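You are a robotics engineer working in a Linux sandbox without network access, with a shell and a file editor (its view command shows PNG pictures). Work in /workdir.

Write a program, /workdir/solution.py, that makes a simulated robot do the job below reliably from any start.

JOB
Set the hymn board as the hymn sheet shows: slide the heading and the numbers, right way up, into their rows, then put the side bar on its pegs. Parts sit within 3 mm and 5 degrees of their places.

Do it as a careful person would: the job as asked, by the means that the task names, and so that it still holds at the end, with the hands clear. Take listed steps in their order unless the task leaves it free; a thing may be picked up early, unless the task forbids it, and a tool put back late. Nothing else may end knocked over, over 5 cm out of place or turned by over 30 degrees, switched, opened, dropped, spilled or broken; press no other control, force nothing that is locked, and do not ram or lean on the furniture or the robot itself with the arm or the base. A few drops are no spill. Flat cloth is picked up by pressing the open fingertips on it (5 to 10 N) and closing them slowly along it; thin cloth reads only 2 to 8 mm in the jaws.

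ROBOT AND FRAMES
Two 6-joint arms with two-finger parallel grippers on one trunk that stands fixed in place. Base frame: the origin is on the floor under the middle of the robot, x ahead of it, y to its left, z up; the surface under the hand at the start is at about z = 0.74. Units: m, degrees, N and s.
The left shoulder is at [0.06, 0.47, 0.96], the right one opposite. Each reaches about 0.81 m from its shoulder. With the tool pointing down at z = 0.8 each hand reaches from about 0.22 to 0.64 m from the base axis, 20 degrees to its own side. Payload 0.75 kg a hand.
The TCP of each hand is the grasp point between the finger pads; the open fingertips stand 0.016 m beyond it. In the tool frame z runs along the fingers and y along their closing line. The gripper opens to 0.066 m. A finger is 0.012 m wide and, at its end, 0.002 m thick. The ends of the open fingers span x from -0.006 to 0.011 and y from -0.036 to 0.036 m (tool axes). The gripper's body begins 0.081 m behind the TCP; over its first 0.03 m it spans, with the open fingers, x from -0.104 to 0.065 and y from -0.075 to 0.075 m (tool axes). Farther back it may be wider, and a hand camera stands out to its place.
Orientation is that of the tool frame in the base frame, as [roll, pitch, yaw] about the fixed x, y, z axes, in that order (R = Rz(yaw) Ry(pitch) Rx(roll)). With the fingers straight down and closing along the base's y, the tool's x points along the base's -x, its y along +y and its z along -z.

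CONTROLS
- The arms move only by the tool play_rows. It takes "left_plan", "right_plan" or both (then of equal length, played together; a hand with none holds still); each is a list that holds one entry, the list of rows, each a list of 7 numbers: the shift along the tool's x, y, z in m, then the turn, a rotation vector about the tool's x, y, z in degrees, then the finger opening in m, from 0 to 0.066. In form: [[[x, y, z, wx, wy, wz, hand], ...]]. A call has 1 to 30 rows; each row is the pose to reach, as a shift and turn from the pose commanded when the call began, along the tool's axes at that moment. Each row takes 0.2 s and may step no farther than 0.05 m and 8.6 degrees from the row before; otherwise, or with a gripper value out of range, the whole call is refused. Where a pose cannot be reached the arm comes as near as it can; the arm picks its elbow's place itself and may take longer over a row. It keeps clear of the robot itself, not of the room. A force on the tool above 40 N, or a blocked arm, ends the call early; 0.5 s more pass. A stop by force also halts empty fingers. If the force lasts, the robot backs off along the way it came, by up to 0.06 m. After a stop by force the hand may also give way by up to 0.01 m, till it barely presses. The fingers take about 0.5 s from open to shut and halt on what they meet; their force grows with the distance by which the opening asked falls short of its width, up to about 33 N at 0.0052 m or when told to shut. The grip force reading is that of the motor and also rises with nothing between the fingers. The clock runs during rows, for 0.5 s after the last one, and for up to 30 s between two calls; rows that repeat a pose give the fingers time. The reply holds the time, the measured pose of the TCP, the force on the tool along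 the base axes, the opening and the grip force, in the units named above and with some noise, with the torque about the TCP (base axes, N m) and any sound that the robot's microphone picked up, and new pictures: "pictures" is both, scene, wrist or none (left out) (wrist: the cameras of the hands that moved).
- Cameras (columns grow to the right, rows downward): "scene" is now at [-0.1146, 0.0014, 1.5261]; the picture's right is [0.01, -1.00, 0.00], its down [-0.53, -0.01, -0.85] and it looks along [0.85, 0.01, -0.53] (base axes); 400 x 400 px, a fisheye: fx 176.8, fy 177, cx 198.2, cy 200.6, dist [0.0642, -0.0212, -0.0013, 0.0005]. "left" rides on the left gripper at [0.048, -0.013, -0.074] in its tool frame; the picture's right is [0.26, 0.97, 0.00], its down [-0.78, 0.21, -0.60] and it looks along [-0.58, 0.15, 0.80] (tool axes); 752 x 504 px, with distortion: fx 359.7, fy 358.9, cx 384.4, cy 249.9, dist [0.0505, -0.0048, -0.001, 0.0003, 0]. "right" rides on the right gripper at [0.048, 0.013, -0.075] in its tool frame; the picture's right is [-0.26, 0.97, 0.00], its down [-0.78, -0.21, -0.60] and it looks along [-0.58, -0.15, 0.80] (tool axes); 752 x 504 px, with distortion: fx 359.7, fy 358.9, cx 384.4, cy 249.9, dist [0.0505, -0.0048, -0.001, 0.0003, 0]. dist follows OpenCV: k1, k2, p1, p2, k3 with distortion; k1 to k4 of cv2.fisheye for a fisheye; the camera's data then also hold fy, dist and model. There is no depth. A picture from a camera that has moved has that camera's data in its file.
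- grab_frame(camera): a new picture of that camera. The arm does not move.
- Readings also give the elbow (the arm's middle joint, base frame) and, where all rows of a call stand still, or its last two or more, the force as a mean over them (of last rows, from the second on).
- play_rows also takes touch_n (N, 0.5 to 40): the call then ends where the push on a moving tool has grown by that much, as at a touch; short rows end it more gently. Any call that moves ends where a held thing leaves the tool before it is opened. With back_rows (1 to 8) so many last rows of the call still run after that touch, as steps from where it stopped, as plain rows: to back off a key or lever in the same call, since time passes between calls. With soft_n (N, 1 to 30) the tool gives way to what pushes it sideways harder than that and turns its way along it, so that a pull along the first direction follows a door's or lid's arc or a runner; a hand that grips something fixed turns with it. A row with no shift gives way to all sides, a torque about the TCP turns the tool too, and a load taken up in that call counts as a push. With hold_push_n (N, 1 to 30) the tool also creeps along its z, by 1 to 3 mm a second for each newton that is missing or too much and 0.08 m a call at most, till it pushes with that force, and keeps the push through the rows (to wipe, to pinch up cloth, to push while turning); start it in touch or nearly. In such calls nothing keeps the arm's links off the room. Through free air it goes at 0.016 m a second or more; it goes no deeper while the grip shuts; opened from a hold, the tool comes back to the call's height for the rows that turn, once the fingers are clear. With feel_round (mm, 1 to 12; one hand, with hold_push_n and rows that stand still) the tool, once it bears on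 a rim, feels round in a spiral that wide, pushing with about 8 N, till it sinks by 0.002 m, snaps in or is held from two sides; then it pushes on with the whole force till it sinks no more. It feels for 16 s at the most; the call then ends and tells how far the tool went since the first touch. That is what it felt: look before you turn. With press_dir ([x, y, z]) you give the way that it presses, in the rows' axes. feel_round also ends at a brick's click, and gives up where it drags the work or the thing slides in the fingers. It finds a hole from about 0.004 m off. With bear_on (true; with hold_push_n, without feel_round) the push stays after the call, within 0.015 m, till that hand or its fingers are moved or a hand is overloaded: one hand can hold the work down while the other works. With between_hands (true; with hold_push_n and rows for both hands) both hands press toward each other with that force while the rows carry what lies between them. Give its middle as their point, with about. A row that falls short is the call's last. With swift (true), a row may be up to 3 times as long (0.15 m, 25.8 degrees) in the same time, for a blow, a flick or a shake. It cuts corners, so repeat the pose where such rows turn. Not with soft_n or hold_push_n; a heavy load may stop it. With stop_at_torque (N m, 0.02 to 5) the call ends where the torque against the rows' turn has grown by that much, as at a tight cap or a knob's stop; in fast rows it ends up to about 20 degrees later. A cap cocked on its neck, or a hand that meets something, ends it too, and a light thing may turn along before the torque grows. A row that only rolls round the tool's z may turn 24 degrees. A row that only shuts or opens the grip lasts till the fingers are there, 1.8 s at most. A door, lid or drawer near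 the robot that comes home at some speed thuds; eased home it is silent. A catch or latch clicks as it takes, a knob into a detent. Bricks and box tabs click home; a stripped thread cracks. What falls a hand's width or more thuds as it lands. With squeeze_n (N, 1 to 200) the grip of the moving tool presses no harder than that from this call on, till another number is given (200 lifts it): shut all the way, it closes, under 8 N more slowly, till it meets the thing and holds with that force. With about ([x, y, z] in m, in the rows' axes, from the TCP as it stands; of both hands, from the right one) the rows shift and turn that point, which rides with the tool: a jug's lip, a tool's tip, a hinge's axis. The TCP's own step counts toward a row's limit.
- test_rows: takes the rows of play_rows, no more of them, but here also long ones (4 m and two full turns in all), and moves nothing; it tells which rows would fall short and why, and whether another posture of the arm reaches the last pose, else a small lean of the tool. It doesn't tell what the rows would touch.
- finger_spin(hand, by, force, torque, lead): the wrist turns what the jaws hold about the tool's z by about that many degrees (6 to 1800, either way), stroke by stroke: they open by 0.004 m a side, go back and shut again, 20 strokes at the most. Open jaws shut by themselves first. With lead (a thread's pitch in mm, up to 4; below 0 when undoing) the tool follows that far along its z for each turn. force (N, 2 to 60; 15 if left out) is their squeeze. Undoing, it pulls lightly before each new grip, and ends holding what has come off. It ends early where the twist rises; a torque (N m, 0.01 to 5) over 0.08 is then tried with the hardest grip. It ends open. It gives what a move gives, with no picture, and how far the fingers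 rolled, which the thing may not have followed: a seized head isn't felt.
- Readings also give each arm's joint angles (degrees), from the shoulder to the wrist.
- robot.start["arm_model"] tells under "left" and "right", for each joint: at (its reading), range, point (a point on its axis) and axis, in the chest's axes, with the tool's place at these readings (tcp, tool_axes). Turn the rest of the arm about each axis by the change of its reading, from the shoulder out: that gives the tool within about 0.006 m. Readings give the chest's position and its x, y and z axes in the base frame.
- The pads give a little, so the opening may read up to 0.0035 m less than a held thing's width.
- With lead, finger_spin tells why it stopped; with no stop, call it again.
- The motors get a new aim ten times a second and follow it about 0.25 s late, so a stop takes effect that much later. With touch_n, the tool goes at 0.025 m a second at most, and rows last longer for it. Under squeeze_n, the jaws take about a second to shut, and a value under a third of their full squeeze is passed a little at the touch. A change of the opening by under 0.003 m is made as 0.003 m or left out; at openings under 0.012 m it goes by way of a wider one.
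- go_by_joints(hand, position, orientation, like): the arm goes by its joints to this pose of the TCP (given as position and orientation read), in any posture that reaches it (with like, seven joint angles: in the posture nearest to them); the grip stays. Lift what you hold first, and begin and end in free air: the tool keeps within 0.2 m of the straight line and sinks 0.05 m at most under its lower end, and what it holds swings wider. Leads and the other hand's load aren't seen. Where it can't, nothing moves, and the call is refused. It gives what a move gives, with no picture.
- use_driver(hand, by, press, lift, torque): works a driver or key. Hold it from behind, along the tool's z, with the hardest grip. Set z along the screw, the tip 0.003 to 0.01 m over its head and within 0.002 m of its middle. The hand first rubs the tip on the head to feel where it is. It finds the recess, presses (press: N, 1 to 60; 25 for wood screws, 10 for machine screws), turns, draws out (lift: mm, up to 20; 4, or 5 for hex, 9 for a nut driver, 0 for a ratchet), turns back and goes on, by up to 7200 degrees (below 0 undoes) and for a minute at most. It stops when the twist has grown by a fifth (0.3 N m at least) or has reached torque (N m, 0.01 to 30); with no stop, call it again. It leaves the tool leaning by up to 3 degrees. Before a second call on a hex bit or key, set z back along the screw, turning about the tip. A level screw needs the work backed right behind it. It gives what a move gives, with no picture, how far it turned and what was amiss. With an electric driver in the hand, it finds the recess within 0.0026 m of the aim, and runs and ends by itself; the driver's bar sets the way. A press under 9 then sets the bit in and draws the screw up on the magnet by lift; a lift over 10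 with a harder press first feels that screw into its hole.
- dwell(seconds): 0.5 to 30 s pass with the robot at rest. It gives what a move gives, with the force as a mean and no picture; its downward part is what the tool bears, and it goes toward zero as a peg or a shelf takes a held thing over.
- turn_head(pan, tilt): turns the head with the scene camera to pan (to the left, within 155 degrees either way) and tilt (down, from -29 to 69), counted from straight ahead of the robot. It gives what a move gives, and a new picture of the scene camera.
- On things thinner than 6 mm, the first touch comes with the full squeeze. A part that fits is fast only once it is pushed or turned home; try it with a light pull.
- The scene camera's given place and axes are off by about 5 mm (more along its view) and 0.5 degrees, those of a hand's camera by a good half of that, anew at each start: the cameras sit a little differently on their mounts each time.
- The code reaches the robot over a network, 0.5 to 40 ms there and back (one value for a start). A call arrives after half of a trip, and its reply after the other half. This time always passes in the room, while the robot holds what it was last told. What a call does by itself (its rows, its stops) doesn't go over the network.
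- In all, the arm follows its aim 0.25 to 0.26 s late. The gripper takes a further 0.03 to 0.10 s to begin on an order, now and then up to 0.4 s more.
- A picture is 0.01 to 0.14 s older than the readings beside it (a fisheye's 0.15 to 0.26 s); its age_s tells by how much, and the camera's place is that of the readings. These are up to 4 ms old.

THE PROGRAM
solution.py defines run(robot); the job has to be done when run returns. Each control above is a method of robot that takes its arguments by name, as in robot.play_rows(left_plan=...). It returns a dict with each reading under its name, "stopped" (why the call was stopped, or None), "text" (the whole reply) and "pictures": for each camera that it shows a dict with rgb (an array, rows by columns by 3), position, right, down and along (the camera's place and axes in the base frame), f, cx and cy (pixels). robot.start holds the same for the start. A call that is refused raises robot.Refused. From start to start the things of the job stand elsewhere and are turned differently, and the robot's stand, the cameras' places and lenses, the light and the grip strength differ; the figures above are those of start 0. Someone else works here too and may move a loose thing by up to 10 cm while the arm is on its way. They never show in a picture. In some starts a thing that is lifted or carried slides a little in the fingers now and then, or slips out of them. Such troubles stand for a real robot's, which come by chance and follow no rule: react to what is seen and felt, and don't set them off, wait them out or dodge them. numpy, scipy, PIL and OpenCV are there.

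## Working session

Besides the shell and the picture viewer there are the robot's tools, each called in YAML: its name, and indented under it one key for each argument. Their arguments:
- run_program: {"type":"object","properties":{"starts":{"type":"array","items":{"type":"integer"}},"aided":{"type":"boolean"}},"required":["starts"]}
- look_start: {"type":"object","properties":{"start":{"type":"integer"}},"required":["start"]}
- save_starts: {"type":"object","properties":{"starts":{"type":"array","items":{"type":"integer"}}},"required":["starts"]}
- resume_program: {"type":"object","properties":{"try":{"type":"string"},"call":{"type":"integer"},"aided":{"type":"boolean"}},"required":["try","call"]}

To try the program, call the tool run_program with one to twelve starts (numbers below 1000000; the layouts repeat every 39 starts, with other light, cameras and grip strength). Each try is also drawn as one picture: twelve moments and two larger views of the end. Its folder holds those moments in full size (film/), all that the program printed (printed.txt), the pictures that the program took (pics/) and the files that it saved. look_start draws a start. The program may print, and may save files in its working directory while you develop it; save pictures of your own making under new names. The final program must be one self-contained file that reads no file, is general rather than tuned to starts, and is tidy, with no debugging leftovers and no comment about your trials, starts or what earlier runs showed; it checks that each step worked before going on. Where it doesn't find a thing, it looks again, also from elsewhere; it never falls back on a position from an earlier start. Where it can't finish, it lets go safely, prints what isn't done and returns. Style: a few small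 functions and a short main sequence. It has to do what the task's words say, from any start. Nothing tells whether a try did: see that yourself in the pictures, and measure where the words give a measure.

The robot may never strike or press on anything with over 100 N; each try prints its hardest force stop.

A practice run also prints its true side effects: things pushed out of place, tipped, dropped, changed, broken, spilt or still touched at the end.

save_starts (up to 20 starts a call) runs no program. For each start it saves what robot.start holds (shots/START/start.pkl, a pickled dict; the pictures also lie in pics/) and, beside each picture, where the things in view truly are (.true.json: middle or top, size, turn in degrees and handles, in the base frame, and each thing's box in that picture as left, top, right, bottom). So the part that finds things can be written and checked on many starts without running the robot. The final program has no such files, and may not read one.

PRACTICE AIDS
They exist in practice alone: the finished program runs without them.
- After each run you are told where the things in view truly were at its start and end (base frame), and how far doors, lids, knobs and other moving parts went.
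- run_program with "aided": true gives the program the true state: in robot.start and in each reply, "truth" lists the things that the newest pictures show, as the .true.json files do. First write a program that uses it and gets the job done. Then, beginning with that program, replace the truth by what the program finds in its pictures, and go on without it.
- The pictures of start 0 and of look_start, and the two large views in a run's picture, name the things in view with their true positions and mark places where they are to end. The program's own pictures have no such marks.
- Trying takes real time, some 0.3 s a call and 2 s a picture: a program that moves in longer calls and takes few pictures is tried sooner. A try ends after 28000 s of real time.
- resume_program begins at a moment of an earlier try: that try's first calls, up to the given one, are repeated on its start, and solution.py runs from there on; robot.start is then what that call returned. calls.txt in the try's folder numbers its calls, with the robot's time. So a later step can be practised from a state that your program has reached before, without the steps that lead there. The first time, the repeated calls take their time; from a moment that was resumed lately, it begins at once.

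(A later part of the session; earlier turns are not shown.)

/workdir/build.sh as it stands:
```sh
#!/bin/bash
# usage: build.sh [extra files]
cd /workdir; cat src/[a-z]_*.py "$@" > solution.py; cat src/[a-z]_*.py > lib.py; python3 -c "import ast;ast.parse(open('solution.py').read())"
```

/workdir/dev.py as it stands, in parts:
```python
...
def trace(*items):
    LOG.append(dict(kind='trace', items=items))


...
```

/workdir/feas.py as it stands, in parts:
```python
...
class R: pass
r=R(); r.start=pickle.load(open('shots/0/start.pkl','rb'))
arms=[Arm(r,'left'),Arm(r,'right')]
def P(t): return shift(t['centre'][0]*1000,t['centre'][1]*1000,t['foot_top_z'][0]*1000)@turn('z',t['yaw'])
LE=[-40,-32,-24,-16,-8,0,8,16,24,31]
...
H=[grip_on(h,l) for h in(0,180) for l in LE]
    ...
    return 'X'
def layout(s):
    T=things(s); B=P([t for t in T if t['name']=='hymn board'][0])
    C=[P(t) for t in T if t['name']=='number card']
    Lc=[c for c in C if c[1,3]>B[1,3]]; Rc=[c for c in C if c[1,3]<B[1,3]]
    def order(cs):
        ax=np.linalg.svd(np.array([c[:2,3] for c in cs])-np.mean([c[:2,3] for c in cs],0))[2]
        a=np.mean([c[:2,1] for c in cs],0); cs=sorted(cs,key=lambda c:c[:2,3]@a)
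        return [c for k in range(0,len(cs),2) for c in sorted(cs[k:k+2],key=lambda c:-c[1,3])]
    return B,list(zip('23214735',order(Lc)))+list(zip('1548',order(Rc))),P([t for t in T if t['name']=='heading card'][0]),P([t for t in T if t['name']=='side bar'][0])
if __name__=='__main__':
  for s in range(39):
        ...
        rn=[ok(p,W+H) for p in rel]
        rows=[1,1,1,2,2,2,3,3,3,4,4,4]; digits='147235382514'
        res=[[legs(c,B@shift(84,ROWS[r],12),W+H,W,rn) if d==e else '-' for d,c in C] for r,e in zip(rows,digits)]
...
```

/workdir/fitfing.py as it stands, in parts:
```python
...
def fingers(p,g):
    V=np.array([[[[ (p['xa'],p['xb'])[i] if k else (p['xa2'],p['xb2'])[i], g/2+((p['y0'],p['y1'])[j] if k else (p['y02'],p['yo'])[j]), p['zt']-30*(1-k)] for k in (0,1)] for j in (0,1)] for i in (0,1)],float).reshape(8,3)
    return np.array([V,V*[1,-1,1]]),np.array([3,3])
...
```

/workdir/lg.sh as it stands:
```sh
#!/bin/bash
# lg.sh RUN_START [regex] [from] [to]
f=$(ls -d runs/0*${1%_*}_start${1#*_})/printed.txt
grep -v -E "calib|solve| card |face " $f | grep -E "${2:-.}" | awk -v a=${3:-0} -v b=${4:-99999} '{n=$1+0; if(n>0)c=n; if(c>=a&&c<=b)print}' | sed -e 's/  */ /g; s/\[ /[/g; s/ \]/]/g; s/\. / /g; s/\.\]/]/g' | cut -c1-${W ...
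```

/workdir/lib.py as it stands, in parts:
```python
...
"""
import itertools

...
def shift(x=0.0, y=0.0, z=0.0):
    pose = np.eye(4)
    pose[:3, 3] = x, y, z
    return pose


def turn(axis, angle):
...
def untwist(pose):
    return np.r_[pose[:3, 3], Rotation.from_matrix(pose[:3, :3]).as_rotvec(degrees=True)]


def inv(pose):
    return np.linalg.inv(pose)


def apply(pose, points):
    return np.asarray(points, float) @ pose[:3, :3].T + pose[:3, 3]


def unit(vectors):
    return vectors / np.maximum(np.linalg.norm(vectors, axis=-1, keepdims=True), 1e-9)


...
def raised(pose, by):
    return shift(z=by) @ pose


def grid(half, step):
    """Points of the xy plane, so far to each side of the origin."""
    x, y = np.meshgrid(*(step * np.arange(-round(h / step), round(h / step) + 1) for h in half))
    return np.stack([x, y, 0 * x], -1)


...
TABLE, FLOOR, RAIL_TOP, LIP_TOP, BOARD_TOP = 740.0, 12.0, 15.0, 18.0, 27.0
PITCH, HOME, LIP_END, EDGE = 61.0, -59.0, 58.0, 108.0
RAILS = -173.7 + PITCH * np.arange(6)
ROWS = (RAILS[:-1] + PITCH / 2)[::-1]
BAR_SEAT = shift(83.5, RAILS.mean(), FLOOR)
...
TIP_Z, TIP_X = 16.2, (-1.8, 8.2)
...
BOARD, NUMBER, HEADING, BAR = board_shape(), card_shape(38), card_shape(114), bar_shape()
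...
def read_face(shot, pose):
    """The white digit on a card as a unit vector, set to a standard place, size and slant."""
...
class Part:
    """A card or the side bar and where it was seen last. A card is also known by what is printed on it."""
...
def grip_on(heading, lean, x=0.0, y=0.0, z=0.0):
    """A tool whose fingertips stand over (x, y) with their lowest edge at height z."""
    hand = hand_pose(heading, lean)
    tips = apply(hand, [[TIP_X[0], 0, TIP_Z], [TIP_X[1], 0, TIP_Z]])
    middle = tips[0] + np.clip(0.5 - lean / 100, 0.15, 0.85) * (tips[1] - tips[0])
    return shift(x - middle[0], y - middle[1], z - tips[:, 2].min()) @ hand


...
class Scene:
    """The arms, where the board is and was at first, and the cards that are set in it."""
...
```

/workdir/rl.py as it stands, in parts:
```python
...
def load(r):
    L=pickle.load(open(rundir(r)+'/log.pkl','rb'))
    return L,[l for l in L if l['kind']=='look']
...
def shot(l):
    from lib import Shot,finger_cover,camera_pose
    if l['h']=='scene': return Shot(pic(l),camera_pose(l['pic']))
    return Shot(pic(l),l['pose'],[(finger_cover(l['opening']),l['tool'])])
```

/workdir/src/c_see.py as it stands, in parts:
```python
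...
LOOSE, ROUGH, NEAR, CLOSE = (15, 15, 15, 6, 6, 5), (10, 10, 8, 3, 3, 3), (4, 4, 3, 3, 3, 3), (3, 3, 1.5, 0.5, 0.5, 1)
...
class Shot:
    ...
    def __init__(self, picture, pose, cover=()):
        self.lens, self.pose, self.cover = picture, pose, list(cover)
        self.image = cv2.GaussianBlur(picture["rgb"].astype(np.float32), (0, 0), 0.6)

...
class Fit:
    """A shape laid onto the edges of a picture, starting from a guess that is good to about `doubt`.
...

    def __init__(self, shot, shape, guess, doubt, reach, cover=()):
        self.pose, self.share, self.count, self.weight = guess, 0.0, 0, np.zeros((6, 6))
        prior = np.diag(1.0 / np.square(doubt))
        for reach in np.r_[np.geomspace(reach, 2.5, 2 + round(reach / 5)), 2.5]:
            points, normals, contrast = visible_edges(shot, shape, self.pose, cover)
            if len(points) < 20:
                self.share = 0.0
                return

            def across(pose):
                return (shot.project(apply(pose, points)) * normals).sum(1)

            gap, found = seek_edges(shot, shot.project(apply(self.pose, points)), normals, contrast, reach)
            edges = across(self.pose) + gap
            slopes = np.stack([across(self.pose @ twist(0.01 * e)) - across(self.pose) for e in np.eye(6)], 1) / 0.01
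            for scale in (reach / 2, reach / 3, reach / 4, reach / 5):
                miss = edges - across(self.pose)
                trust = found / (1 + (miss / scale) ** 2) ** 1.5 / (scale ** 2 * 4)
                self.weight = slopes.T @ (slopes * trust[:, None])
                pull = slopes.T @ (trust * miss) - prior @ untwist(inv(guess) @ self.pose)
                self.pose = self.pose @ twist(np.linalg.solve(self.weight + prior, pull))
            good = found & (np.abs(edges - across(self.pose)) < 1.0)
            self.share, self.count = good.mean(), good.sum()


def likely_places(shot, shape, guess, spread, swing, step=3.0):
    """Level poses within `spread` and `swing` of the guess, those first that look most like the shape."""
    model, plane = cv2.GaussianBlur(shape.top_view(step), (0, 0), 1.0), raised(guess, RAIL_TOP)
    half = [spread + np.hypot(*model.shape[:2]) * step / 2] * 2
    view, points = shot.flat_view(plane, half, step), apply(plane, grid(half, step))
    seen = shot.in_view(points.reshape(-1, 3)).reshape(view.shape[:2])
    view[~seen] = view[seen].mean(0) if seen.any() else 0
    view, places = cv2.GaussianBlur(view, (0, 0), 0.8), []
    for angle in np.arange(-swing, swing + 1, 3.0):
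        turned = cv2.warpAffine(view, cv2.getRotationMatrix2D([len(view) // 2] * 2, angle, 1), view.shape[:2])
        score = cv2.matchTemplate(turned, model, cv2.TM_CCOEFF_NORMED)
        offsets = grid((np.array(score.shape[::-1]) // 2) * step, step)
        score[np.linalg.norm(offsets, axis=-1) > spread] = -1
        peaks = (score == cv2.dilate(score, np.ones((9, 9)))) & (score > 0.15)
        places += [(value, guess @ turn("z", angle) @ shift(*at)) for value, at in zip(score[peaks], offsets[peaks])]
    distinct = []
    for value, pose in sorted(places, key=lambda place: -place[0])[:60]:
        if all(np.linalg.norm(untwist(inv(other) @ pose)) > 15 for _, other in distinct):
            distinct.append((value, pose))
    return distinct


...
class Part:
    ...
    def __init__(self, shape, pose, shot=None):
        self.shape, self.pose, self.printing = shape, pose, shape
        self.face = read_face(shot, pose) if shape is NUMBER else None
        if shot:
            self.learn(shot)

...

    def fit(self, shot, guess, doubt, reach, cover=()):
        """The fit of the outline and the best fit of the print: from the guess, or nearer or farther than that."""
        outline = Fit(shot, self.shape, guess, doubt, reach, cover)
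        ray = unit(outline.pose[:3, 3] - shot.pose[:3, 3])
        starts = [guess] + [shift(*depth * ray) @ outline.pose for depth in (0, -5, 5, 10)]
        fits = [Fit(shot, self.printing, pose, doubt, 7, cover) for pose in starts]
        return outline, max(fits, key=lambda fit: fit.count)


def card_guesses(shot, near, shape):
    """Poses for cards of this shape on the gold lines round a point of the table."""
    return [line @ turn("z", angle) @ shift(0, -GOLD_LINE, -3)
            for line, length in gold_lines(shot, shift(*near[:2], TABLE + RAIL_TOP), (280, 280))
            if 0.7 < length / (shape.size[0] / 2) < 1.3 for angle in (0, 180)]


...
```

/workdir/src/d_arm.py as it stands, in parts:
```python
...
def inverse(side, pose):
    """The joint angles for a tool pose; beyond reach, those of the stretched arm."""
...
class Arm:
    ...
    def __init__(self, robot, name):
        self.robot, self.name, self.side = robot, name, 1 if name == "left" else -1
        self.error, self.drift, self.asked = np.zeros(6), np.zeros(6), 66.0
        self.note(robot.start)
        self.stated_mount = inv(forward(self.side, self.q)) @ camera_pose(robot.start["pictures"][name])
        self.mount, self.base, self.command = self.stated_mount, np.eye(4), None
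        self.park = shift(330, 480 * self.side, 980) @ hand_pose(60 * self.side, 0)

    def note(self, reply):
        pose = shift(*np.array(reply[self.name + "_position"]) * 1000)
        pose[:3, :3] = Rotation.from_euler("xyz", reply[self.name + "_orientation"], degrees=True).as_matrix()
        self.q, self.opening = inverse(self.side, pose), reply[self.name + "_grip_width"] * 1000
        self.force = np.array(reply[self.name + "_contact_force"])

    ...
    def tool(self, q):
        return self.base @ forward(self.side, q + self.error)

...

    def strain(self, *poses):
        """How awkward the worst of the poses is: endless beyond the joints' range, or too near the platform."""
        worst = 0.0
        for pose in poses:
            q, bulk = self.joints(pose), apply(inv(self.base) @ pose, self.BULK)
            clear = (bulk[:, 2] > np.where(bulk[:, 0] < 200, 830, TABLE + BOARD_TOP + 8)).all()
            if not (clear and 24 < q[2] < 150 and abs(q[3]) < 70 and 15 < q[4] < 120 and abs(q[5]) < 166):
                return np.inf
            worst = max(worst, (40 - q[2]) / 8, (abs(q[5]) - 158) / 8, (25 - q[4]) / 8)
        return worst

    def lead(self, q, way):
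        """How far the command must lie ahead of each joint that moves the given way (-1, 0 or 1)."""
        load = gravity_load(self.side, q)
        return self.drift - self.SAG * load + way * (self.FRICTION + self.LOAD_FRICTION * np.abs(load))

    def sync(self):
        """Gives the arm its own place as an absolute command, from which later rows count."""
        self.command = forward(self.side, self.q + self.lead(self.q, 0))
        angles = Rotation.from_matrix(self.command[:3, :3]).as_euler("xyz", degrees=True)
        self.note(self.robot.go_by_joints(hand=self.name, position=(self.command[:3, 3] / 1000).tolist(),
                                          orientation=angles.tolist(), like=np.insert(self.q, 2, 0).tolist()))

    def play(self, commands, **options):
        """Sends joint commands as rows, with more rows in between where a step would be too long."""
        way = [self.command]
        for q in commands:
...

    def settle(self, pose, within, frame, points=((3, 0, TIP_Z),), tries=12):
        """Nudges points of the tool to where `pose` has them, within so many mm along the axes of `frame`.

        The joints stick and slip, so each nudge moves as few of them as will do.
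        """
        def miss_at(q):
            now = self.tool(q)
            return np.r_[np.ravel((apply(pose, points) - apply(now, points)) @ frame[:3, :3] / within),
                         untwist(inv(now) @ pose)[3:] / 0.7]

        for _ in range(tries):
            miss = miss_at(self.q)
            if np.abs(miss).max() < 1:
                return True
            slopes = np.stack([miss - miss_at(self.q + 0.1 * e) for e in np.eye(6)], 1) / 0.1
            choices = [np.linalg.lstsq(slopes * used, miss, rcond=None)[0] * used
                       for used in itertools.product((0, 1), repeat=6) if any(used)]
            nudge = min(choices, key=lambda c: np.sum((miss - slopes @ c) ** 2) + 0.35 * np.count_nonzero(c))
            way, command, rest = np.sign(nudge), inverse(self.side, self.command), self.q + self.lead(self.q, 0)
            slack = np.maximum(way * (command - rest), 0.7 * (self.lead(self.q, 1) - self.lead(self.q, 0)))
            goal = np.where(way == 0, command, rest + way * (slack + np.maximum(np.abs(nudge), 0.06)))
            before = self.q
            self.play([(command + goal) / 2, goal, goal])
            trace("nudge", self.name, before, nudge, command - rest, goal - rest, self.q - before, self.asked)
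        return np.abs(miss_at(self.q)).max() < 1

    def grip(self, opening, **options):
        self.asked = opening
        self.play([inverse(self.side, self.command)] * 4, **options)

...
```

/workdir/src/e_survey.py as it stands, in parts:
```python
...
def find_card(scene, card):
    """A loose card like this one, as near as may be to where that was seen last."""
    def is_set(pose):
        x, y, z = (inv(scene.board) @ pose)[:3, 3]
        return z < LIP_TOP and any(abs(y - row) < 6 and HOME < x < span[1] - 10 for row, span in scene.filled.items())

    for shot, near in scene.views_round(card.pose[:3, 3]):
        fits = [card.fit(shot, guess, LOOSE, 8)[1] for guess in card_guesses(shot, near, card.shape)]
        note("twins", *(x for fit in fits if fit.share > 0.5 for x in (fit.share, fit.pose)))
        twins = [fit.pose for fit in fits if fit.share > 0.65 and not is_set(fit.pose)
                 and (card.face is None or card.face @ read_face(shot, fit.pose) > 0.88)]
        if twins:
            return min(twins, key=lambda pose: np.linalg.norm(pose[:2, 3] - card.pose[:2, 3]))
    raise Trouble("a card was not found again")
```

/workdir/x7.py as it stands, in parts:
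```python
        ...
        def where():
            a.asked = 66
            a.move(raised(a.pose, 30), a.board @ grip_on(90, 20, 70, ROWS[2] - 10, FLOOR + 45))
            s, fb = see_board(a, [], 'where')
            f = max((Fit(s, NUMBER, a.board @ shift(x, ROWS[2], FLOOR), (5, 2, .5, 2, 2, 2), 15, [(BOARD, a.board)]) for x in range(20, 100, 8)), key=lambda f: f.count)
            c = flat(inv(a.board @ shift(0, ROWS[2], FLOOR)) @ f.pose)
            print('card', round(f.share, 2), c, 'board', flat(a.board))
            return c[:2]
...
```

View /workdir/runs/022_start0/film.png

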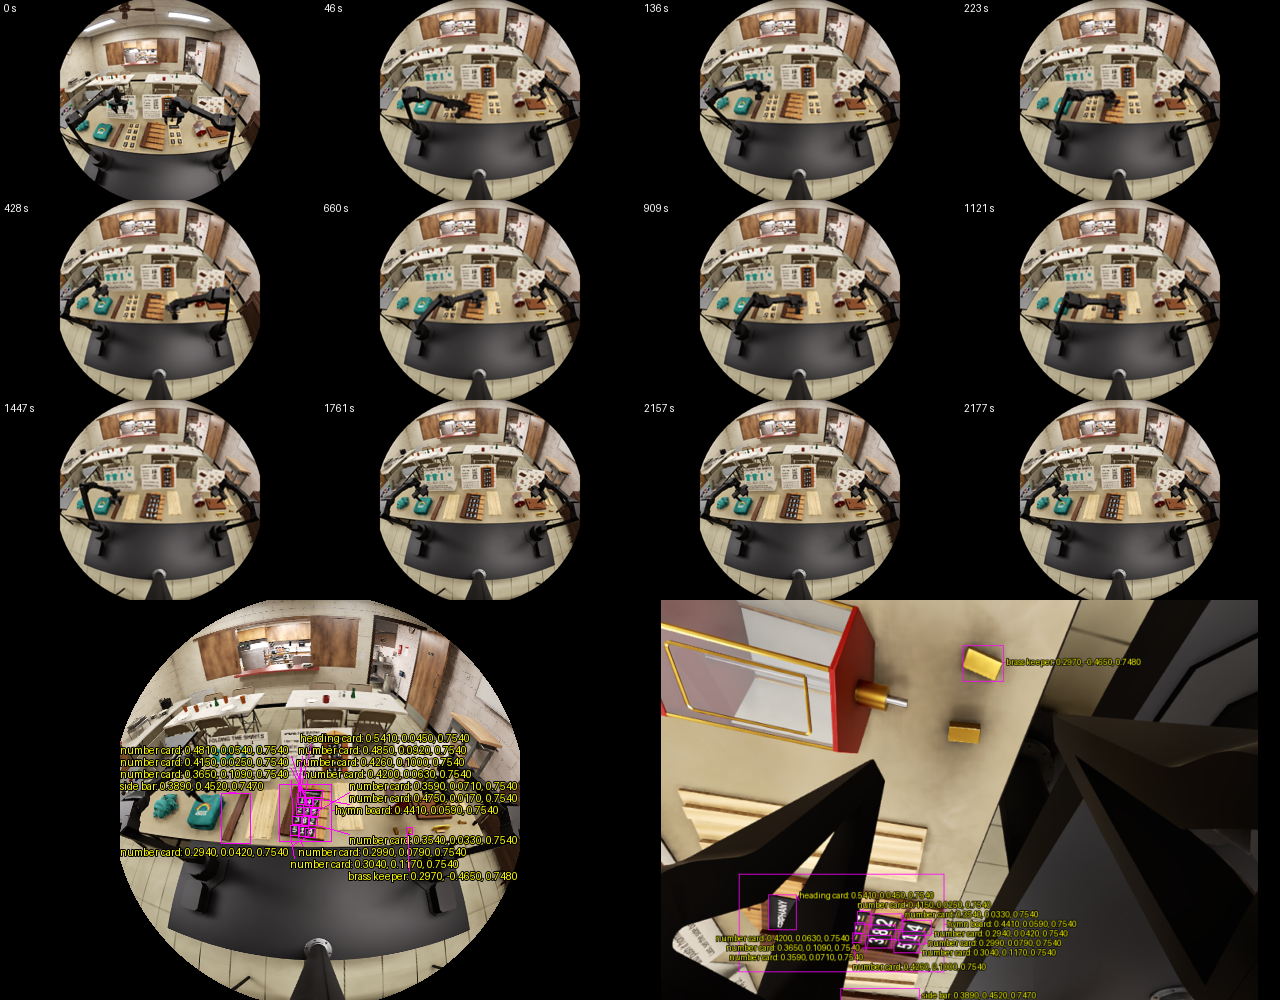

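```bash
cd /workdir && cp -r src src_v1 && python3 - <<'EOF'
import re
def sub(path, old, new):
    s=open(path).read(); assert s.count(old)==1,(path,old[:60],s.count(old)); open(path,'w').write(s.replace(old,new))
A='src/d_arm.py'
s=open(A).read()
a=s.index('    def strain(self'); b=s.index('    def lead(self')
s=s[:a]+'''    def strain(self, *poses):
        """How near the worst of the poses comes to the joints' limits or to what stands about; endless if too near."""
        worst = 0.0
        for pose in poses:
            q, (x, y, z) = self.joints(pose), apply(pose, self.BULK).T
            joints = (70 - q[2]) / 40, (44 - q[2]) / 8, np.max((np.abs(q[2:] - [80, 0, 68, 0]) - [60, 58, 43, 156]) / 4)
            room = np.max(np.where(x < 200, 840, TABLE + BOARD_TOP + 15) - z) / 4
            aside = np.max(np.minimum(self.side * y - self.fence, 870 - z)) / 6
            worst = max(worst, *joints, room, aside)
        return worst if worst < 3 else np.inf

'''+s[b:]
a=s.index('    def settle(self'); b=s.index('    def grip(self')
s=s[:a]+'''    def settle(self, pose, within, frame, points=((3, 0, TIP_Z),), tries=20):
        """Nudges points of the tool to where `pose` has them, within so many mm along the axes of `frame`.

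        The joints stick and slip, so each nudge moves as few of them as will do.
        """
        def miss_at(q):
            now = self.tool(q)
            return np.r_[np.ravel((apply(pose, points) - apply(now, points)) @ frame[:3, :3] / within),
                         untwist(inv(now) @ pose)[3:] / 0.7]

        for _ in range(tries):
            miss = miss_at(self.q)
            if np.abs(miss).max() < 1 or np.linalg.norm((pose - self.pose)[:3, 3]) > 12:
                break
            slopes = np.stack([miss - miss_at(self.q + 0.1 * e) for e in np.eye(6)], 1) / 0.1
            choices = [np.linalg.lstsq(slopes * used, miss, rcond=None)[0] * used
                       for used in itertools.product((0, 1), repeat=6) if any(used)]
            nudge = min(choices, key=lambda c: np.sum((miss - slopes @ c) ** 2) + 0.35 * np.count_nonzero(c))
            way, command, rest = np.sign(nudge), inverse(self.side, self.command), self.q + self.lead(self.q, 0)
            play = self.lead(self.q, 1) - self.lead(self.q, 0)
            slack = np.clip(way * (command - rest), 0.9 * play, play + 0.5)
            goal = rest + way * (slack + np.clip(np.abs(nudge), 0.06, 1.5))
            before = self.q
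            self.play([(command + goal) / 2, goal, goal])
            trace("nudge", self.name, before, nudge, command - rest, goal - rest, self.q - before, self.asked)
        return np.abs(miss_at(self.q)).max() < 1

    def relax(self):
        """Stops pressing on whatever the hand touches."""
        self.play([self.q + self.lead(self.q, 0)] * 2)

'''+s[b:]
open(A,'w').write(s)
sub(A,'self.error, self.drift, self.asked = np.zeros(6), np.zeros(6), 66.0','self.error, self.drift, self.asked, self.fence = np.zeros(6), np.zeros(6), 66.0, np.inf')
sub(A,'''        self.note(self.robot.go_by_joints(hand=self.name, position=(self.command[:3, 3] / 1000).tolist(),
                                          orientation=angles.tolist(), like=np.insert(self.q, 2, 0).tolist()))
''','''        try:
            self.note(self.robot.go_by_joints(hand=self.name, position=(self.command[:3, 3] / 1000).tolist(),
                                              orientation=angles.tolist(), like=np.insert(self.q, 2, 0).tolist()))
        except self.robot.Refused as refusal:
            print("the arm stays as it is:", refusal)
''')

C='src/c_see.py'
sub(C,'''    def __init__(self, shot, shape, guess, doubt, reach, cover=()):
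        self.pose, self.share, self.count, self.weight = guess, 0.0, 0, np.zeros((6, 6))
''','''    def __init__(self, shot, shape, guess, doubt, reach, cover=(), offset=(0, 0, 0)):
        self.pose, self.share, self.count, self.weight = guess @ shift(*offset), 0.0, 0, np.zeros((6, 6))
''')
sub(C,'''                self.share = 0.0
                return
''','''                self.share, self.count = 0.0, 0
                return
''')
sub(C,'''def likely_places(''','''def fit_round(shot, shape, guess, doubt, spread, enough, cover=()):
    """The best of the fits that start ever farther from the guess, until one has `enough` for its share."""
    fits = []
    for offset in sorted(grid((spread, spread), 5.0).reshape(-1, 3), key=np.linalg.norm):
        fits.append(Fit(shot, shape, guess, doubt, 14, cover, offset))
        if fits[-1].share > enough:
            break
    return max(fits, key=lambda fit: fit.count * fit.share)


def likely_places(''')
s=open(C).read()
a=s.index('    def fit(self, shot, guess'); b=s.index('def card_guesses')
s=s[:a]+'''    def fit(self, shot, guess, doubt, spread, cover=()):
        """The fits of the print and of the outline; the part may be nearer or farther than it seems at first."""
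        first = fit_round(shot, self.printing, guess, doubt, spread, 0.85, cover)
        outline = Fit(shot, self.shape, first.pose if first.share > 0.5 else guess, doubt, 12, cover)
        ray = unit(outline.pose[:3, 3] - shot.pose[:3, 3])
        fits = [Fit(shot, self.printing, shift(*depth * ray) @ outline.pose, doubt, 7, cover) for depth in (0, -5, 5, 10)]
        return max([first] + fits, key=lambda fit: fit.count), outline


'''+s[b:]
open(C,'w').write(s)
sub(C,'self.shape, self.pose, self.printing = shape, pose, shape','self.shape, self.pose, self.printing, self.learnt = shape, pose, shape, 0.8')
sub('src/e_survey.py','card.fit(shot, guess, LOOSE, 8)[1]','card.fit(shot, guess, LOOSE, 0)[0]')
EOF
cat tob.py | head -40; ./lg.sh 25_3 . 0 99999 | grep -n -B3 -A1 "trying" | head -60
```

```text
from lib import *
import pickle,sys
from mont import mont
from truthlib import things
ims=[]
for s in range(int(sys.argv[1]),int(sys.argv[2])):
    st=pickle.load(open(f'shots/{s}/start.pkl','rb')); p=st['pictures']['scene']; sh=Shot(p,camera_pose(p))
    H=[t for t in things(s) if t['name']=='heading card'][0]
    pl=shift(480,H['centre'][1]*1000-100,745)@turn('z',-90)
    v=sh.flat_view(pl,(230,280),2.2)[::-1,:,::-1].clip(0,255).astype(np.uint8).copy()
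    c=v.shape[1]//2
    for d in (0,50,100): cv2.line(v,(int(c+d/2.2),0),(int(c+d/2.2),12),(0,0,255),1)
    cv2.putText(v,str(s),(3,14),0,.5,(0,255,0),2); ims.append(v)
cv2.imwrite('v/a.png',mont(ims,7))
84-166/43 board 0.75 87 [395.7 29.9 742.2 0.3 -0 -87] [-0.42 0.16 0.33 0.04 0.07 0.05]
85-166/43 part 0.80 0.97 207 [-166.8 24.9 44.9 -0.5 -0.7 -3] [-0.7 -0.17 0.11 -0.65 0.01 -0.27] [-0.02 -0.06 0.06 1.63 -0.09 0.2
86-168/44 board 0.31 53 [397.4 33 741 0.1 -0.1 -87.5] [-2.98 1.85 -1.24 -0.16 -0.11 -0.49]
87:trying again: the board is not where it was
88-170/44 trouble
--
128-241/58 part 0.62 0.96 261 [81.8 -21 11.1 -0.6 0.5 0.1] [0.93 -0.45 -0.39 -0.56 -0.05 -0.14] [-0.32 1.37 3.08 -3.3 4.09 -0.42]
129-241/58 push 0.00 right [90 -20 -0] 23
130-244/59 board 0.41 144 [386.8 32.8 735.5 0.8 -0.2 -86.8] [-0.23 -0.11 -2.11 0.75 0.35 0.34]
131:trying again: the board is not where it was
132-244/59 trouble
--
135-252/61 carry 38.00 0.00 left [90 -20 -0] [-0 -6.67] [81 -21.2 10.5 0 0 0]
136-255/62 board 0.84 236 [387 32.6 737.1 0.1 -0.8 -87.2] [-4.16 -1.71 -2.52 0.03 0.05 0.04]
137-255/62 part 0.52 0.16 43 [80.5 -13.6 15.5 0.8 2.7 -0.3] [-1.07 1.54 2.38 0.07 0.86 -0.87] [1.36 0.75 -3.77 -0.35 0.16 0.6]
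138:trying again: a part is not where it was
139-255/62 trouble
--
142-260/64 carry 38.00 0.00 left [90 -20 -0] [-0 -6.67] [81 -21.2 10.5 0 0 0]
143-263/65 board 0.82 224 [387.3 32.4 736.9 0.1 -0.8 -87.2] [-3.82 -1.13 -2.86 0.01 0.02 0.13]
144-263/65 part 0.51 0.16 44 [81.7 -13.7 15 0.7 1.1 0.2] [0.35 1.57 1.84 -0.2 0.16 -0.55] [-0.04 0.87 -3.31 -0.25 1.09 0.15]
145:trying again: a part is not where it was
146-263/65 trouble
--
149-268/67 carry 38.00 0.00 left [90 -20 -0] [-0 -6.67] [81 -21.2 10.5 0 0 0]
150-271/68 board 0.83 229 [387.4 32.6 737.4 0.1 -0.7 -87.1] [-4.19 -1.03 -2.41 0.04 0.14 0.04]
151-271/68 part 0.52 0.16 43 [81.8 -13.8 14.6 0 1.6 0.3] [0.35 1.64 1.77 -0.29 -0.14 -0.38] [-0.03 0.91 -2.73 0.3 1.32 0.05]
152:trying again: a part is not where it was
153-271/68 trouble
--
156-278/70 carry 38.00 0.00 left [90 -20 -0] [-0 -6.67] [81 -21.2 10.5 0 0 0]
157-281/71 board 0.86 245 [387.2 32.6 737.3 0.1 -0.7 -87.1] [-4.1 -1.42 -2.51 0.03 0.18 0.05]
158-281/71 part 0.51 0.16 43 [81.5 -13.7 14.7 -0.3 2.2 0.1] [0.33 1.7 1.72 -0.37 1.01 -0.64] [0.2 0.92 -3.01 0.41 0.1 0.2]
159:trying again: a part is not where it was
160-281/71 trouble
--
163-286/73 carry 38.00 0.00 left [90 -20 -0] [-0 -6.67] [81 -21.2 10.5 0 0 0]
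164-289/74 board 0.78 202 [387.4 32.5 737.3 -0 -0.7 -87.1] [-3.98 -1.02 -2.63 -0.1 0.13 0.08]
165-289/74 part 0.52 0.16 43 [80.3 -13.7 15.6 0.8 -0.4 0.2] [-1.02 2.04 2.29 -0.52 2.72 -0.25] [1.46 0.8 -4.55 -0.33 -0.12 0.13]
166:trying again: a part is not where it was
167-289/74 trouble
--
170-294/76 carry 38.00 0.00 left [90 -20 -0] [-0 -6.67] [81 -21.2 10.5 0 0 0]
171-297/77 board 0.84 235 [387.2 32.6 737.2 0.2 -0.6 -87.1] [-4.14 -1.31 -2.69 0.07 0.19 0.05]
172-297/77 part 0.52 0.16 44 [81.7 -13.8 14.9 0.3 0.6 0.3] [0.41 1.43 1.62 -0.33 -0.09 -0.34] [-0.04 0.88 -3.21 0.04 1.65 -0.01]
173:trying again: a part is not where it was
174-297/77 trouble
--
177-302/79 carry 38.00 0.00 left [90 -20 -0] [-0 -6.67] [81 -21.2 10.5 0 0 0]
178-305/80 board 0.82 230 [387.1 32.4 737.2 0.1 -0.7 -87.1] [-3.93 -1.4 -2.79 0.02 0.14 0.04]
179-305/80 part 0.52 0.15 40 [81.5 -13.6 15.7 0.6 2.2 0.1] [0.24 1.62 2.57 0.1 1.05 -0.55] [0.26 0.69 -3.94 -0.24 0.26 0.2]
180:trying again: a part is not where it was
181-305/80 trouble
--
184-310/82 carry 38.00 0.00 left [90 -20 -0] [-0 -6.67] [81 -21.2 10.5 0 0 0]
185-313/83 board 0.81 207 [387.2 32.4 737.2 -0 -0.7 -87.1] [-3.88 -1.29 -2.49 -0.13 0.13 0.08]
186-313/83 part 0.51 0.15 40 [80.2 -13.6 15.8 0.8 -1.1 0.4] [-0.76 1.69 2.48 -1.08 2.02 -0.12] [1.4 0.86 -4.95 -0.23 -0.41 -0.03]
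187:trying again: a part is not where it was
188-313/83 trouble
--
```

```bash
cd /workdir && cat > src/f_plan.py <<'EOF'


# ---------------------------------------------------------------- choosing hands and grips

# How awkward each lean of the hand is: leaning back, its camera sees the work ever more from the side.
LEANS = {20: 0.0, 12: 0.1, 26: 0.1, 31: 0.3, 4: 0.2, -4: 0.4, -12: 0.7, -20: 1.0, -28: 1.5, -36: 2.2, -42: 3.0}
RELAY_COST = 2.5

# The tool in the part's frame before and after the fingers shut, and whether the part can be set with that grip.
Grip = namedtuple("Grip", "cost pick hold sets")
# A part's poses on the board: for a last look, for the aim (good `within` so many mm), going in, and in its seat.
Way = namedtuple("Way", "poses seat within")


def grips_for(shape):
    if shape is BAR:
        holds = [(cost + max(lean, 0) / 40, turn("z", heading) @ grip_on(0, lean, -15, 0, 7))
                 for lean, cost in LEANS.items() for heading in (90, -90)]
        return [Grip(cost, hold, hold, True) for cost, hold in holds]
    if shape is HEADING:
        return [Grip(cost + abs(skew) / 18, shift(x) @ turn("z", skew) @ grip_on(heading, lean),
                     grip_on(heading, lean, x), x > 40 and heading == 0)
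                for lean, cost in LEANS.items() for heading, x in ((0, 46), (0, 15), (180, 15), (180, -30)) for skew in (0, -18)]
    return [Grip(cost + 0.3 * (heading % 180 == 0), grip_on(heading, lean), grip_on(heading, lean), heading % 180 != 0)
            for lean, cost in LEANS.items() for heading in (0, 90, 180, 270)]


def way_in(shape, row):
    """The bar and the numbers go straight down. The heading dips its tip in, swivels level and goes under the lips."""
    if shape is BAR:
        return Way([shift(45, 0, 45) @ BAR_SEAT, raised(BAR_SEAT, 15), raised(BAR_SEAT, -3)], BAR_SEAT, (0.5, 0.5, 1.5))
    if shape is HEADING:
        poses = [shift(x, row, FLOOR + z) @ turn("y", -10) @ shift(-46)
                 for x, z in ((172, 36), (169, 22), (169, 13), (153, -1), (123, -1))]
        return Way(poses, shift(77, row, FLOOR), (2.0, 0.6, 1.5))
    return Way([shift(81, row, FLOOR + z) for z in (18, 4, -1.5)], shift(81, row, FLOOR), (1.5, 0.5, 1.5))


def supported(scene, pose):
    """Whether the table is known to lie under a pose: as it did under the board's near end at first."""
    return pose[0, 3] > scene.origin[0, 3] - 158


def relays(scene, board, shape):
    """Places on top of the board where a part can be left for the other hand, or for another grip."""
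    if shape is BAR:
        places = [shift(x, BAR_SEAT[1, 3] + y * PITCH, LIP_TOP) for x in (-15, 10, 35) for y in (-1.5, -0.5, 0.5, 1.5)]
    else:
        places = [shift(x, y, LIP_TOP) @ turn("z", angle) for y in RAILS[1:5]
                  for x in ((-15, 10, 35) if shape is NUMBER else (5, 25)) for angle in (0, 180)]
    return [place for place in places if supported(scene, board @ place)]


def pick_costs(scene, grips, pose):
    """For each hand and grip, how awkward it is to lift a part from this pose."""
    return np.array([[grip.cost + arm.strain(pose @ grip.pick, raised(pose @ grip.pick, 40)) for grip in grips]
                     for arm in scene.arms])


def entry_costs(scene, grips, board, way):
    return 1.5 * np.array([[grip.cost + arm.strain(*(board @ pose @ grip.hold for pose in way.poses)) if grip.sets else np.inf
                            for grip in grips] for arm in scene.arms])


def next_leg(scene, part, way):
    """The cost of the best route to the part's place, and the hand, grip and way for its first leg."""
    grips = grips_for(part.shape)
    here, there = pick_costs(scene, grips, part.pose), entry_costs(scene, grips, scene.board, way)
    routes = [((here + there).min(), here + there, way)]
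    for place in relays(scene, scene.board, part.shape) if routes[0][0] > RELAY_COST + there.min() else ():
        stop = np.array([[grip.cost + arm.strain(scene.board @ place @ grip.hold) for grip in grips] for arm in scene.arms])
        cost = (here + stop).min() + RELAY_COST + (stop + there).min()
        routes.append((cost, here + stop, Way([raised(place, z) for z in (20, 5, -1.5)], place, (2.5, 2.5, 2))))
    cost, first, way = min(routes, key=lambda route: route[0])
    arm, grip = np.unravel_index(first.argmin(), first.shape)
    return cost, scene.arms[arm], grips[grip], way


def best_stroke(scene, start, end, leans=LEANS):
    """The cost, hand and posture for moving two fingertips, set along x, from one pose to another."""
    hands = [(cost, grip_on(heading, lean)) for lean, cost in leans.items() for heading in (90, -90)]
    return min(((cost + arm.strain(start @ hand, end @ hand), arm, hand) for arm in scene.arms for cost, hand in hands),
               key=lambda stroke: stroke[0])


def pusher(x, row, opening):
    """Fingertips that push a row: the right one behind the card's edge, while the left one rides on its face."""
    return shift(x, row, FLOOR + 1.1) @ turn("y", np.degrees(1.9 / opening)) @ shift(-opening / 2)


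def place_to_work(scene, shape, row):
    """Where the board has to lie for a row to be in easy reach: where it is, or a little nearer than at first."""
    def cost(board):
        if not supported(scene, board @ shift(0, row)):
            return np.inf
        stroke = best_stroke(scene, board @ pusher(104, row, 23), board @ pusher(46, row, 23))
        return max(entry_costs(scene, grips_for(shape), board, way_in(shape, row)).min(), stroke[0])

    nearer = -np.sign(scene.origin[0, 1])
    places = [(cost(scene.board), scene.board)]
    for pull in range(0, 131, 13):
        board = scene.origin @ shift(0, nearer * pull)
        places.append((max(cost(shift(x) @ board) for x in (-8, 8)) + 0.7 + pull / 300, board))
    return min(places, key=lambda place: place[0])[1]
EOF
sed -i 's/^import itertools$/import itertools\nfrom collections import namedtuple/' src/a_head.py
cat > feas2.py <<'EOF'
from lib import *
import lib,pickle,sys,time
lib.note=lambda *a:None
from truthlib import things
exec(open('feas.py').read().split('def P(t)')[1].join(['def P(t)','']).split('LE=')[0]); exec('def layout'+open('feas.py').read().split('def layout')[1].split('if __name__')[0])
class R: pass
r=R(); r.start=pickle.load(open('shots/0/start.pkl','rb'))
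def lean(g):
    h=np.degrees(np.arctan2(g[1,0],g[0,0])); return round(np.degrees(np.arcsin(g[2,0])))
mode=sys.argv[1]
for s in ([int(a) for a in sys.argv[2:]] or range(39)):
    t=time.time()
    sc=Scene(r); B,C,H,Bar=layout(s); sc.board=sc.origin=B; out=[]; sc.arms[1].fence=-H[1,3]+110
    def route(part,way):
        o=''
        for k in range(3):
            c,a,g,w=next_leg(sc,part,way)
            if np.isinf(c): return o+'INF'
            o+=f'{a.name[0]}{lean(g.hold)}'
            if part.shape is not NUMBER: o+=f'x{g.hold[0,3]:.0f}'+'s'*(g.pick is not g.hold and abs(g.pick-g.hold).max()>.1)+f'q{a.joints(part.pose@g.pick)[2]:.0f}/{a.joints(sc.board@w.poses[1]@g.hold)[2]:.0f} '
            if k==0: c0=c
            if w is way: return o+(f'({c0:.0f})' if c0>5.5 else '')
            part.pose=sc.board@w.seat
        return o+'LOOP'
    def pull(shape,row):
        b=place_to_work(sc,shape,row); d=b[0,3]-sc.board[0,3]; sc.board=b
        if abs(d)>1: out.append(f'[{d:+.0f}]')
    if 'h' in mode:
        pull(HEADING,ROWS[0]); out.append('H:'+route(Part(HEADING,H),way_in(HEADING,ROWS[0])))
        out.append('p%.1f'%best_stroke(sc,sc.board@pusher(138,ROWS[0],40),sc.board@pusher(46,ROWS[0],40))[0])
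    if 'n' in mode:
      for d,row in zip('147235382514',np.repeat(ROWS[1:],3)):
        pull(NUMBER,row)
        cs=[c for c in C if c[0]==d]
        c=cs[0] if len(cs)==1 else min(cs,key=lambda c:next_leg(sc,Part(NUMBER,c[1]),way_in(NUMBER,row))[0])
        C=[x for x in C if x is not c]; out.append(route(Part(NUMBER,c[1]),way_in(NUMBER,row)))
    if 'b' in mode:
        sc.board=sc.origin
        Bar=Bar@turn('z',0 if Bar[:3,0]@B[:3,0]>0 else 180); out.append('B:'+route(Part(BAR,Bar),way_in(BAR,None)))
    print(s,B[:2,3].round(),*out,round(time.time()-t),flush=True)
EOF
./build.sh dev.py; sed -i 's/^def __init__//' feas2.py; python3 - <<'EOF'
s=open('/workdir/src/c_see.py').read()
print('read_face(shot, pose) if shape is NUMBER' in s)
EOF
time python3 feas2.py h
```

```text
TrueTraceback (most recent call last):
  File "/workdir/feas2.py", line 29, in <module>
    pull(HEADING,ROWS[0]); out.append('H:'+route(Part(HEADING,H),way_in(HEADING,ROWS[0])))
                                           ~~~~~^^^^^^^^^^^^^^^^^^^^^^^^^^^^^^^^^^^^^^^^^
  File "/workdir/feas2.py", line 20, in route
    if part.shape is not NUMBER: o+=f'x{g.hold[0,3]:.0f}'+'s'*(g.pick is not g.hold and abs(g.pick-g.hold).max()>.1)+f'q{a.joints(part.pose@g.pick)[2]:.0f}/{a.joints(sc.board@w.poses[1]@g.hold)[2]:.0f} '
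                                                          ~~~^^~~~~~~~~~~~~~~~~~~~~~~~~~~~~~~~~~~~~~~~~~~~~~~~~~~~~~
TypeError: can't multiply sequence by non-int of type 'numpy.bool'

real	0m1.423s
user	0m1.463s
sys	0m0.060s
```

```bash
cd /workdir && sed -i "s/'s'\*(g.pick is not g.hold and abs(g.pick-g.hold).max()>.1)/'s'*int(abs(g.pick-g.hold).max()>.1)/; s/^lib.note=lambda \*a:None/lib.note=lambda *a:None; lib.read_face=lambda *a:None/" feas2.py; time python3 feas2.py h
```

```text
0 [448.  61.] [-129] H:r4x42q55/63  p0.6 1
1 [431.  46.] [-129] H:r4x42q88/68  p0.1 1
2 [524. -62.] [-130] H:r4x42q65/69  p0.0 1
3 [391.  27.] [-130] H:r4x42q103/84  p0.0 1
4 [434.  39.] [-130] H:r4x42q75/70  p0.1 1
5 [529.  98.] H:INF p0.0 1
6 [436. 141.] [-130] H:r20x-23q45/33 l20x39q104/72  p0.1 1
7 [457. 115.] [-130] H:r20x-23q66/42 l20x39q96/59  p0.4 1
8 [449. -48.] [-129] H:r20x39q80/76  p0.0 1
9 [583.  61.] H:INF pinf 1
10 [469.  50.] [-130] H:r4x42q59/57  p0.5 1
11 [483. -60.] [-130] H:r4x42q61/83  p0.0 1
12 [456. -28.] [-130] H:r12x41q78/77  p0.0 1
13 [550. -44.] [-130] H:r-4x44q38/61  p0.1 1
14 [500. 154.] [-129] H:r31x-22sq37/21 l20x39q93/54 (12) p0.5 1
15 [451. -50.] [-130] H:r20x39q91/76  p0.0 1
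16 [558. 122.] [-130] H:r-28x17sq63/36 r-42x52q66/52 (21) p2.1 1
17 [432.  58.] H:r20x8q50/55 l20x39q71/98  p0.0 1
18 [431.  67.] [-130] H:r4x42q66/63  p0.4 1
19 [438. 112.] [-130] H:r26x-22q32/56 l20x39q101/66  p0.1 1
20 [535.  46.] [-130] H:r-12x45q45/48 (8) p0.9 1
21 [479.  58.] [-130] H:r-4x44q75/58  p0.5 1
22 [453. -24.] [-130] H:r4x42q89/82  p0.0 1
23 [500.   7.] [-130] H:r4x42q59/61  p0.2 1
24 [372.  61.] [-130] H:r4x42q98/78  p0.0 1
25 [434.   7.] [-129] H:r4x42q87/77  p0.0 1
26 [527.  18.] [-130] H:r-4x44q59/57  p0.5 1
27 [529. 108.] [-129] H:r26x-22q39/33 r-36x50q71/53 (13) p4.5 1
28 [526.  43.] [-130] H:r-4x44q63/49 (6) p0.9 1
29 [454. 120.] [-130] H:r26x38q42/45 l20x39q82/60  p0.4 1
30 [550. 117.] [-130] H:r-28x17sq51/43 r-36x50q65/51 (19) p1.9 1
31 [494. -23.] [-130] H:r4x42q61/72  p0.0 1
32 [526.  95.] [-130] H:r26x-22q34/42 r-28x48q70/55 (10) p4.8 1
33 [501.  70.] [-130] H:r-12x45q59/59 (6) p1.0 1
34 [477.  22.] [-130] H:r4x42q54/62  p0.2 1
35 [417. 151.] [-104] H:r20x-23q50/40 l12x41q109/66  p0.0 1
36 [447. -12.] [-130] H:r4x42q81/81  p0.0 1
37 [474.  63.] [-130] H:r-4x44q68/63  p0.7 1
38 [549.  -4.] [-130] H:r-4x44q58/57  p0.5 1
real	0m31.272s
user	0m31.417s
sys	0m0.028s
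```

```bash
cd /workdir && python3 - <<'EOF'
P='src/f_plan.py'
s=open(P).read()
a=s.index('# The tool in the part'); b=s.index('def supported')
s=s[:a]+'''# The tool in the part's frame before and after the fingers shut, and whether the part can be set with that grip.
Grip = namedtuple("Grip", "cost pick hold sets")
# A part's poses on the board: for a last look, for the aim (good `within` so many mm) and down into its place.
# Its left end hangs lower by `dip`, till it meets the board and the part swivels level between the fingers.
Way = namedtuple("Way", "poses within dip", defaults=[0])


def grips_for(shape):
    if shape is BAR:
        holds = [(cost + max(lean, 0) / 40, turn("z", heading) @ grip_on(0, lean, -15, 0, 7))
                 for lean, cost in LEANS.items() for heading in (90, -90)]
        return [Grip(cost, hold, hold, True) for cost, hold in holds]
    if shape is HEADING:
        return [Grip(cost + abs(skew) / 18, shift(x) @ turn("z", skew) @ grip_on(heading, lean),
                     grip_on(heading, lean, x), heading == 0) for lean, cost in LEANS.items()
                for heading, x in ((0, 15), (0, 30), (0, 46), (180, 15), (180, -20)) for skew in (0, -18)]
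    return [Grip(cost + 0.3 * (heading % 180 == 0), grip_on(heading, lean), grip_on(heading, lean), heading % 180 != 0)
            for lean, cost in LEANS.items() for heading in (0, 90, 180, 270)]


def way_in(shape, row):
    if shape is BAR:
        return Way([shift(45, 0, 45) @ BAR_SEAT, raised(BAR_SEAT, 15), raised(BAR_SEAT, -3)], (0.5, 0.5, 1.5))
    if shape is HEADING:
        poses = [shift(x, row, FLOOR + z) for x, z in ((125, 32), (123, 18), (123, 10), (104, -1))]
        return Way(poses, (2.0, 0.6, 1.5), 14)
    return Way([shift(81, row, FLOOR + z) for z in (18, 4, -1.5)], (1.5, 0.5, 1.5))


def dipped(hold, way):
    """The hold on the heading once it has swivelled level."""
    x = apply(hold, [3, 0, TIP_Z])[0]
    return shift(x) @ turn("y", -np.degrees(way.dip / (x + HEADING.size[0] / 2))) @ shift(-x) @ hold


'''+s[b:]
s=s.replace('''    return 1.5 * np.array([[grip.cost + arm.strain(*(board @ pose @ grip.hold for pose in way.poses)) if grip.sets else np.inf
                            for grip in grips] for arm in scene.arms])''','''    def cost(arm, grip):
        return grip.cost + arm.strain(*(board @ pose @ dipped(grip.hold, way) for pose in way.poses[1:]))

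    return np.array([[1.5 * cost(arm, grip) if grip.sets else np.inf for grip in grips] for arm in scene.arms])''')
s=s.replace('Way([raised(place, z) for z in (20, 5, -1.5)], place, (2.5, 2.5, 2))','Way([raised(place, z) for z in (20, 5, -1.5)], (2.5, 2.5, 2))')
s=s.replace('''        if not supported(scene, board @ shift(0, row)):
            return np.inf
        stroke = best_stroke(scene, board @ pusher(104, row, 23), board @ pusher(46, row, 23))
''','''        end = way.poses[-1][0, 3] + shape.size[0] / 2
        beside = [np.abs(apply(inv(board), card.pose[:3, 3])[:2] - [EDGE, row]) for card in scene.numbers]
        if not supported(scene, board @ shift(0, row)) or any(np.all(gap < (end - 75, 62)) for gap in beside):
            return np.inf
        stroke = best_stroke(scene, board @ pusher(end, row, 23), board @ pusher(46, row, 23))
''').replace("way_in(shape, row)).min(), stroke[0])","way).min(), stroke[0])").replace("    nearer = -np.sign(scene.origin[0, 1])","    way, nearer = way_in(shape, row), -np.sign(scene.origin[0, 1])").replace("pull / 300","pull / 120").replace("range(0, 131, 13)","range(0, 141, 14)")
open(P,'w').write(s)
s=open('src/d_arm.py').read().replace("(70 - q[2]) / 40, (44 - q[2]) / 8","(65 - q[2]) / 40, (44 - q[2]) / 8"); open('src/d_arm.py','w').write(s)
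s=open('feas2.py').read().replace("sc.board@w.seat","sc.board@raised(w.poses[-1],1.5)").replace("@w.poses[1]@g.hold","@w.poses[1]@dipped(g.hold,w)").replace("out=[];","out=[]; sc.numbers=[Part(NUMBER,c[1]) for c in C];").replace("pusher(138,ROWS[0],40),sc.board@pusher(46,ROWS[0],40)","pusher(166,ROWS[0],62),sc.board@pusher(94,ROWS[0],62)")
open('feas2.py','w').write(s)
EOF
./build.sh dev.py; python3 feas2.py h
```

```text
0 [448.  61.] H:r-12x45q67/49  p1.4 1
1 [431.  46.] [-139] H:r12x41q82/65  p0.0 1
2 [524. -62.] [-126] H:r4x42q65/69  p0.0 1
3 [391.  27.] H:r4x42q103/48  p0.2 1
4 [434.  39.] [-84] H:r4x42q75/58  p0.0 1
5 [529.  98.] H:INF p0.0 1
6 [436. 141.] [-42] H:r-4x28q44/42 l20x8q116/56  p0.7 1
7 [457. 115.] [-98] H:r12x-15q61/39 l20x8q108/60  p0.6 1
8 [449. -48.] H:r-4x28q84/39  p0.1 1
9 [583.  61.] [-140] H:r-28x17sq22/37 (13) p1.5 1
10 [469.  50.] [-140] H:r4x42q59/63  p0.0 1
11 [483. -60.] H:r-4x44q66/46  p0.2 1
12 [456. -28.] H:r-4x28q80/44  p0.2 1
13 [550. -44.] [-140] H:r-4x44q38/67  p0.0 1
14 [500. 154.] [-139] H:r-20x31sq35/42 l20x23q99/62 (10) p0.5 1
15 [451. -50.] H:r-4x28q98/45  p0.1 1
16 [558. 122.] H:INF pinf 1
17 [432.  58.] H:r20x8q50/55 l20x23q66/95  p0.0 1
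18 [431.  67.] [-112] H:r4x42q66/61  p0.1 1
19 [438. 112.] H:r20x-13q26/49 r-28x48q82/52 (10) p4.2 0
20 [535.  46.] [-139] H:r-4x44q37/47  p0.3 1
21 [479.  58.] [-139] H:r4x42q71/55  p0.1 1
22 [453. -24.] H:r-4x44q93/46  p0.2 1
23 [500.   7.] [-140] H:r4x42q59/67  p0.0 1
24 [372.  61.] H:r-4x44q103/50  p0.4 1
25 [434.   7.] [-97] H:r4x42q87/70  p0.0 1
26 [527.  18.] [-140] H:r4x42q52/55  p0.1 1
27 [529. 108.] H:INF pinf 1
28 [526.  43.] [-140] H:r-4x28q59/48  p0.2 1
29 [454. 120.] [-140] H:r-4x44q76/52  p0.4 1
30 [550. 117.] H:INF pinf 1
31 [494. -23.] [-126] H:r4x42q61/73  p0.0 1
32 [526.  95.] H:INF pinf 1
33 [501.  70.] [-98] H:r-12x29q56/39 (6) p0.7 1
34 [477.  22.] [-140] H:r4x42q54/68  p0.0 1
35 [417. 151.] H:r-12x29q59/45 l20x8q115/49 (6) p0.7 1
36 [447. -12.] H:r-4x44q86/49  p0.2 1
37 [474.  63.] [-140] H:r4x42q62/59  p0.1 1
38 [549.  -4.] [-98] H:r-4x44q58/45  p0.3 1
```

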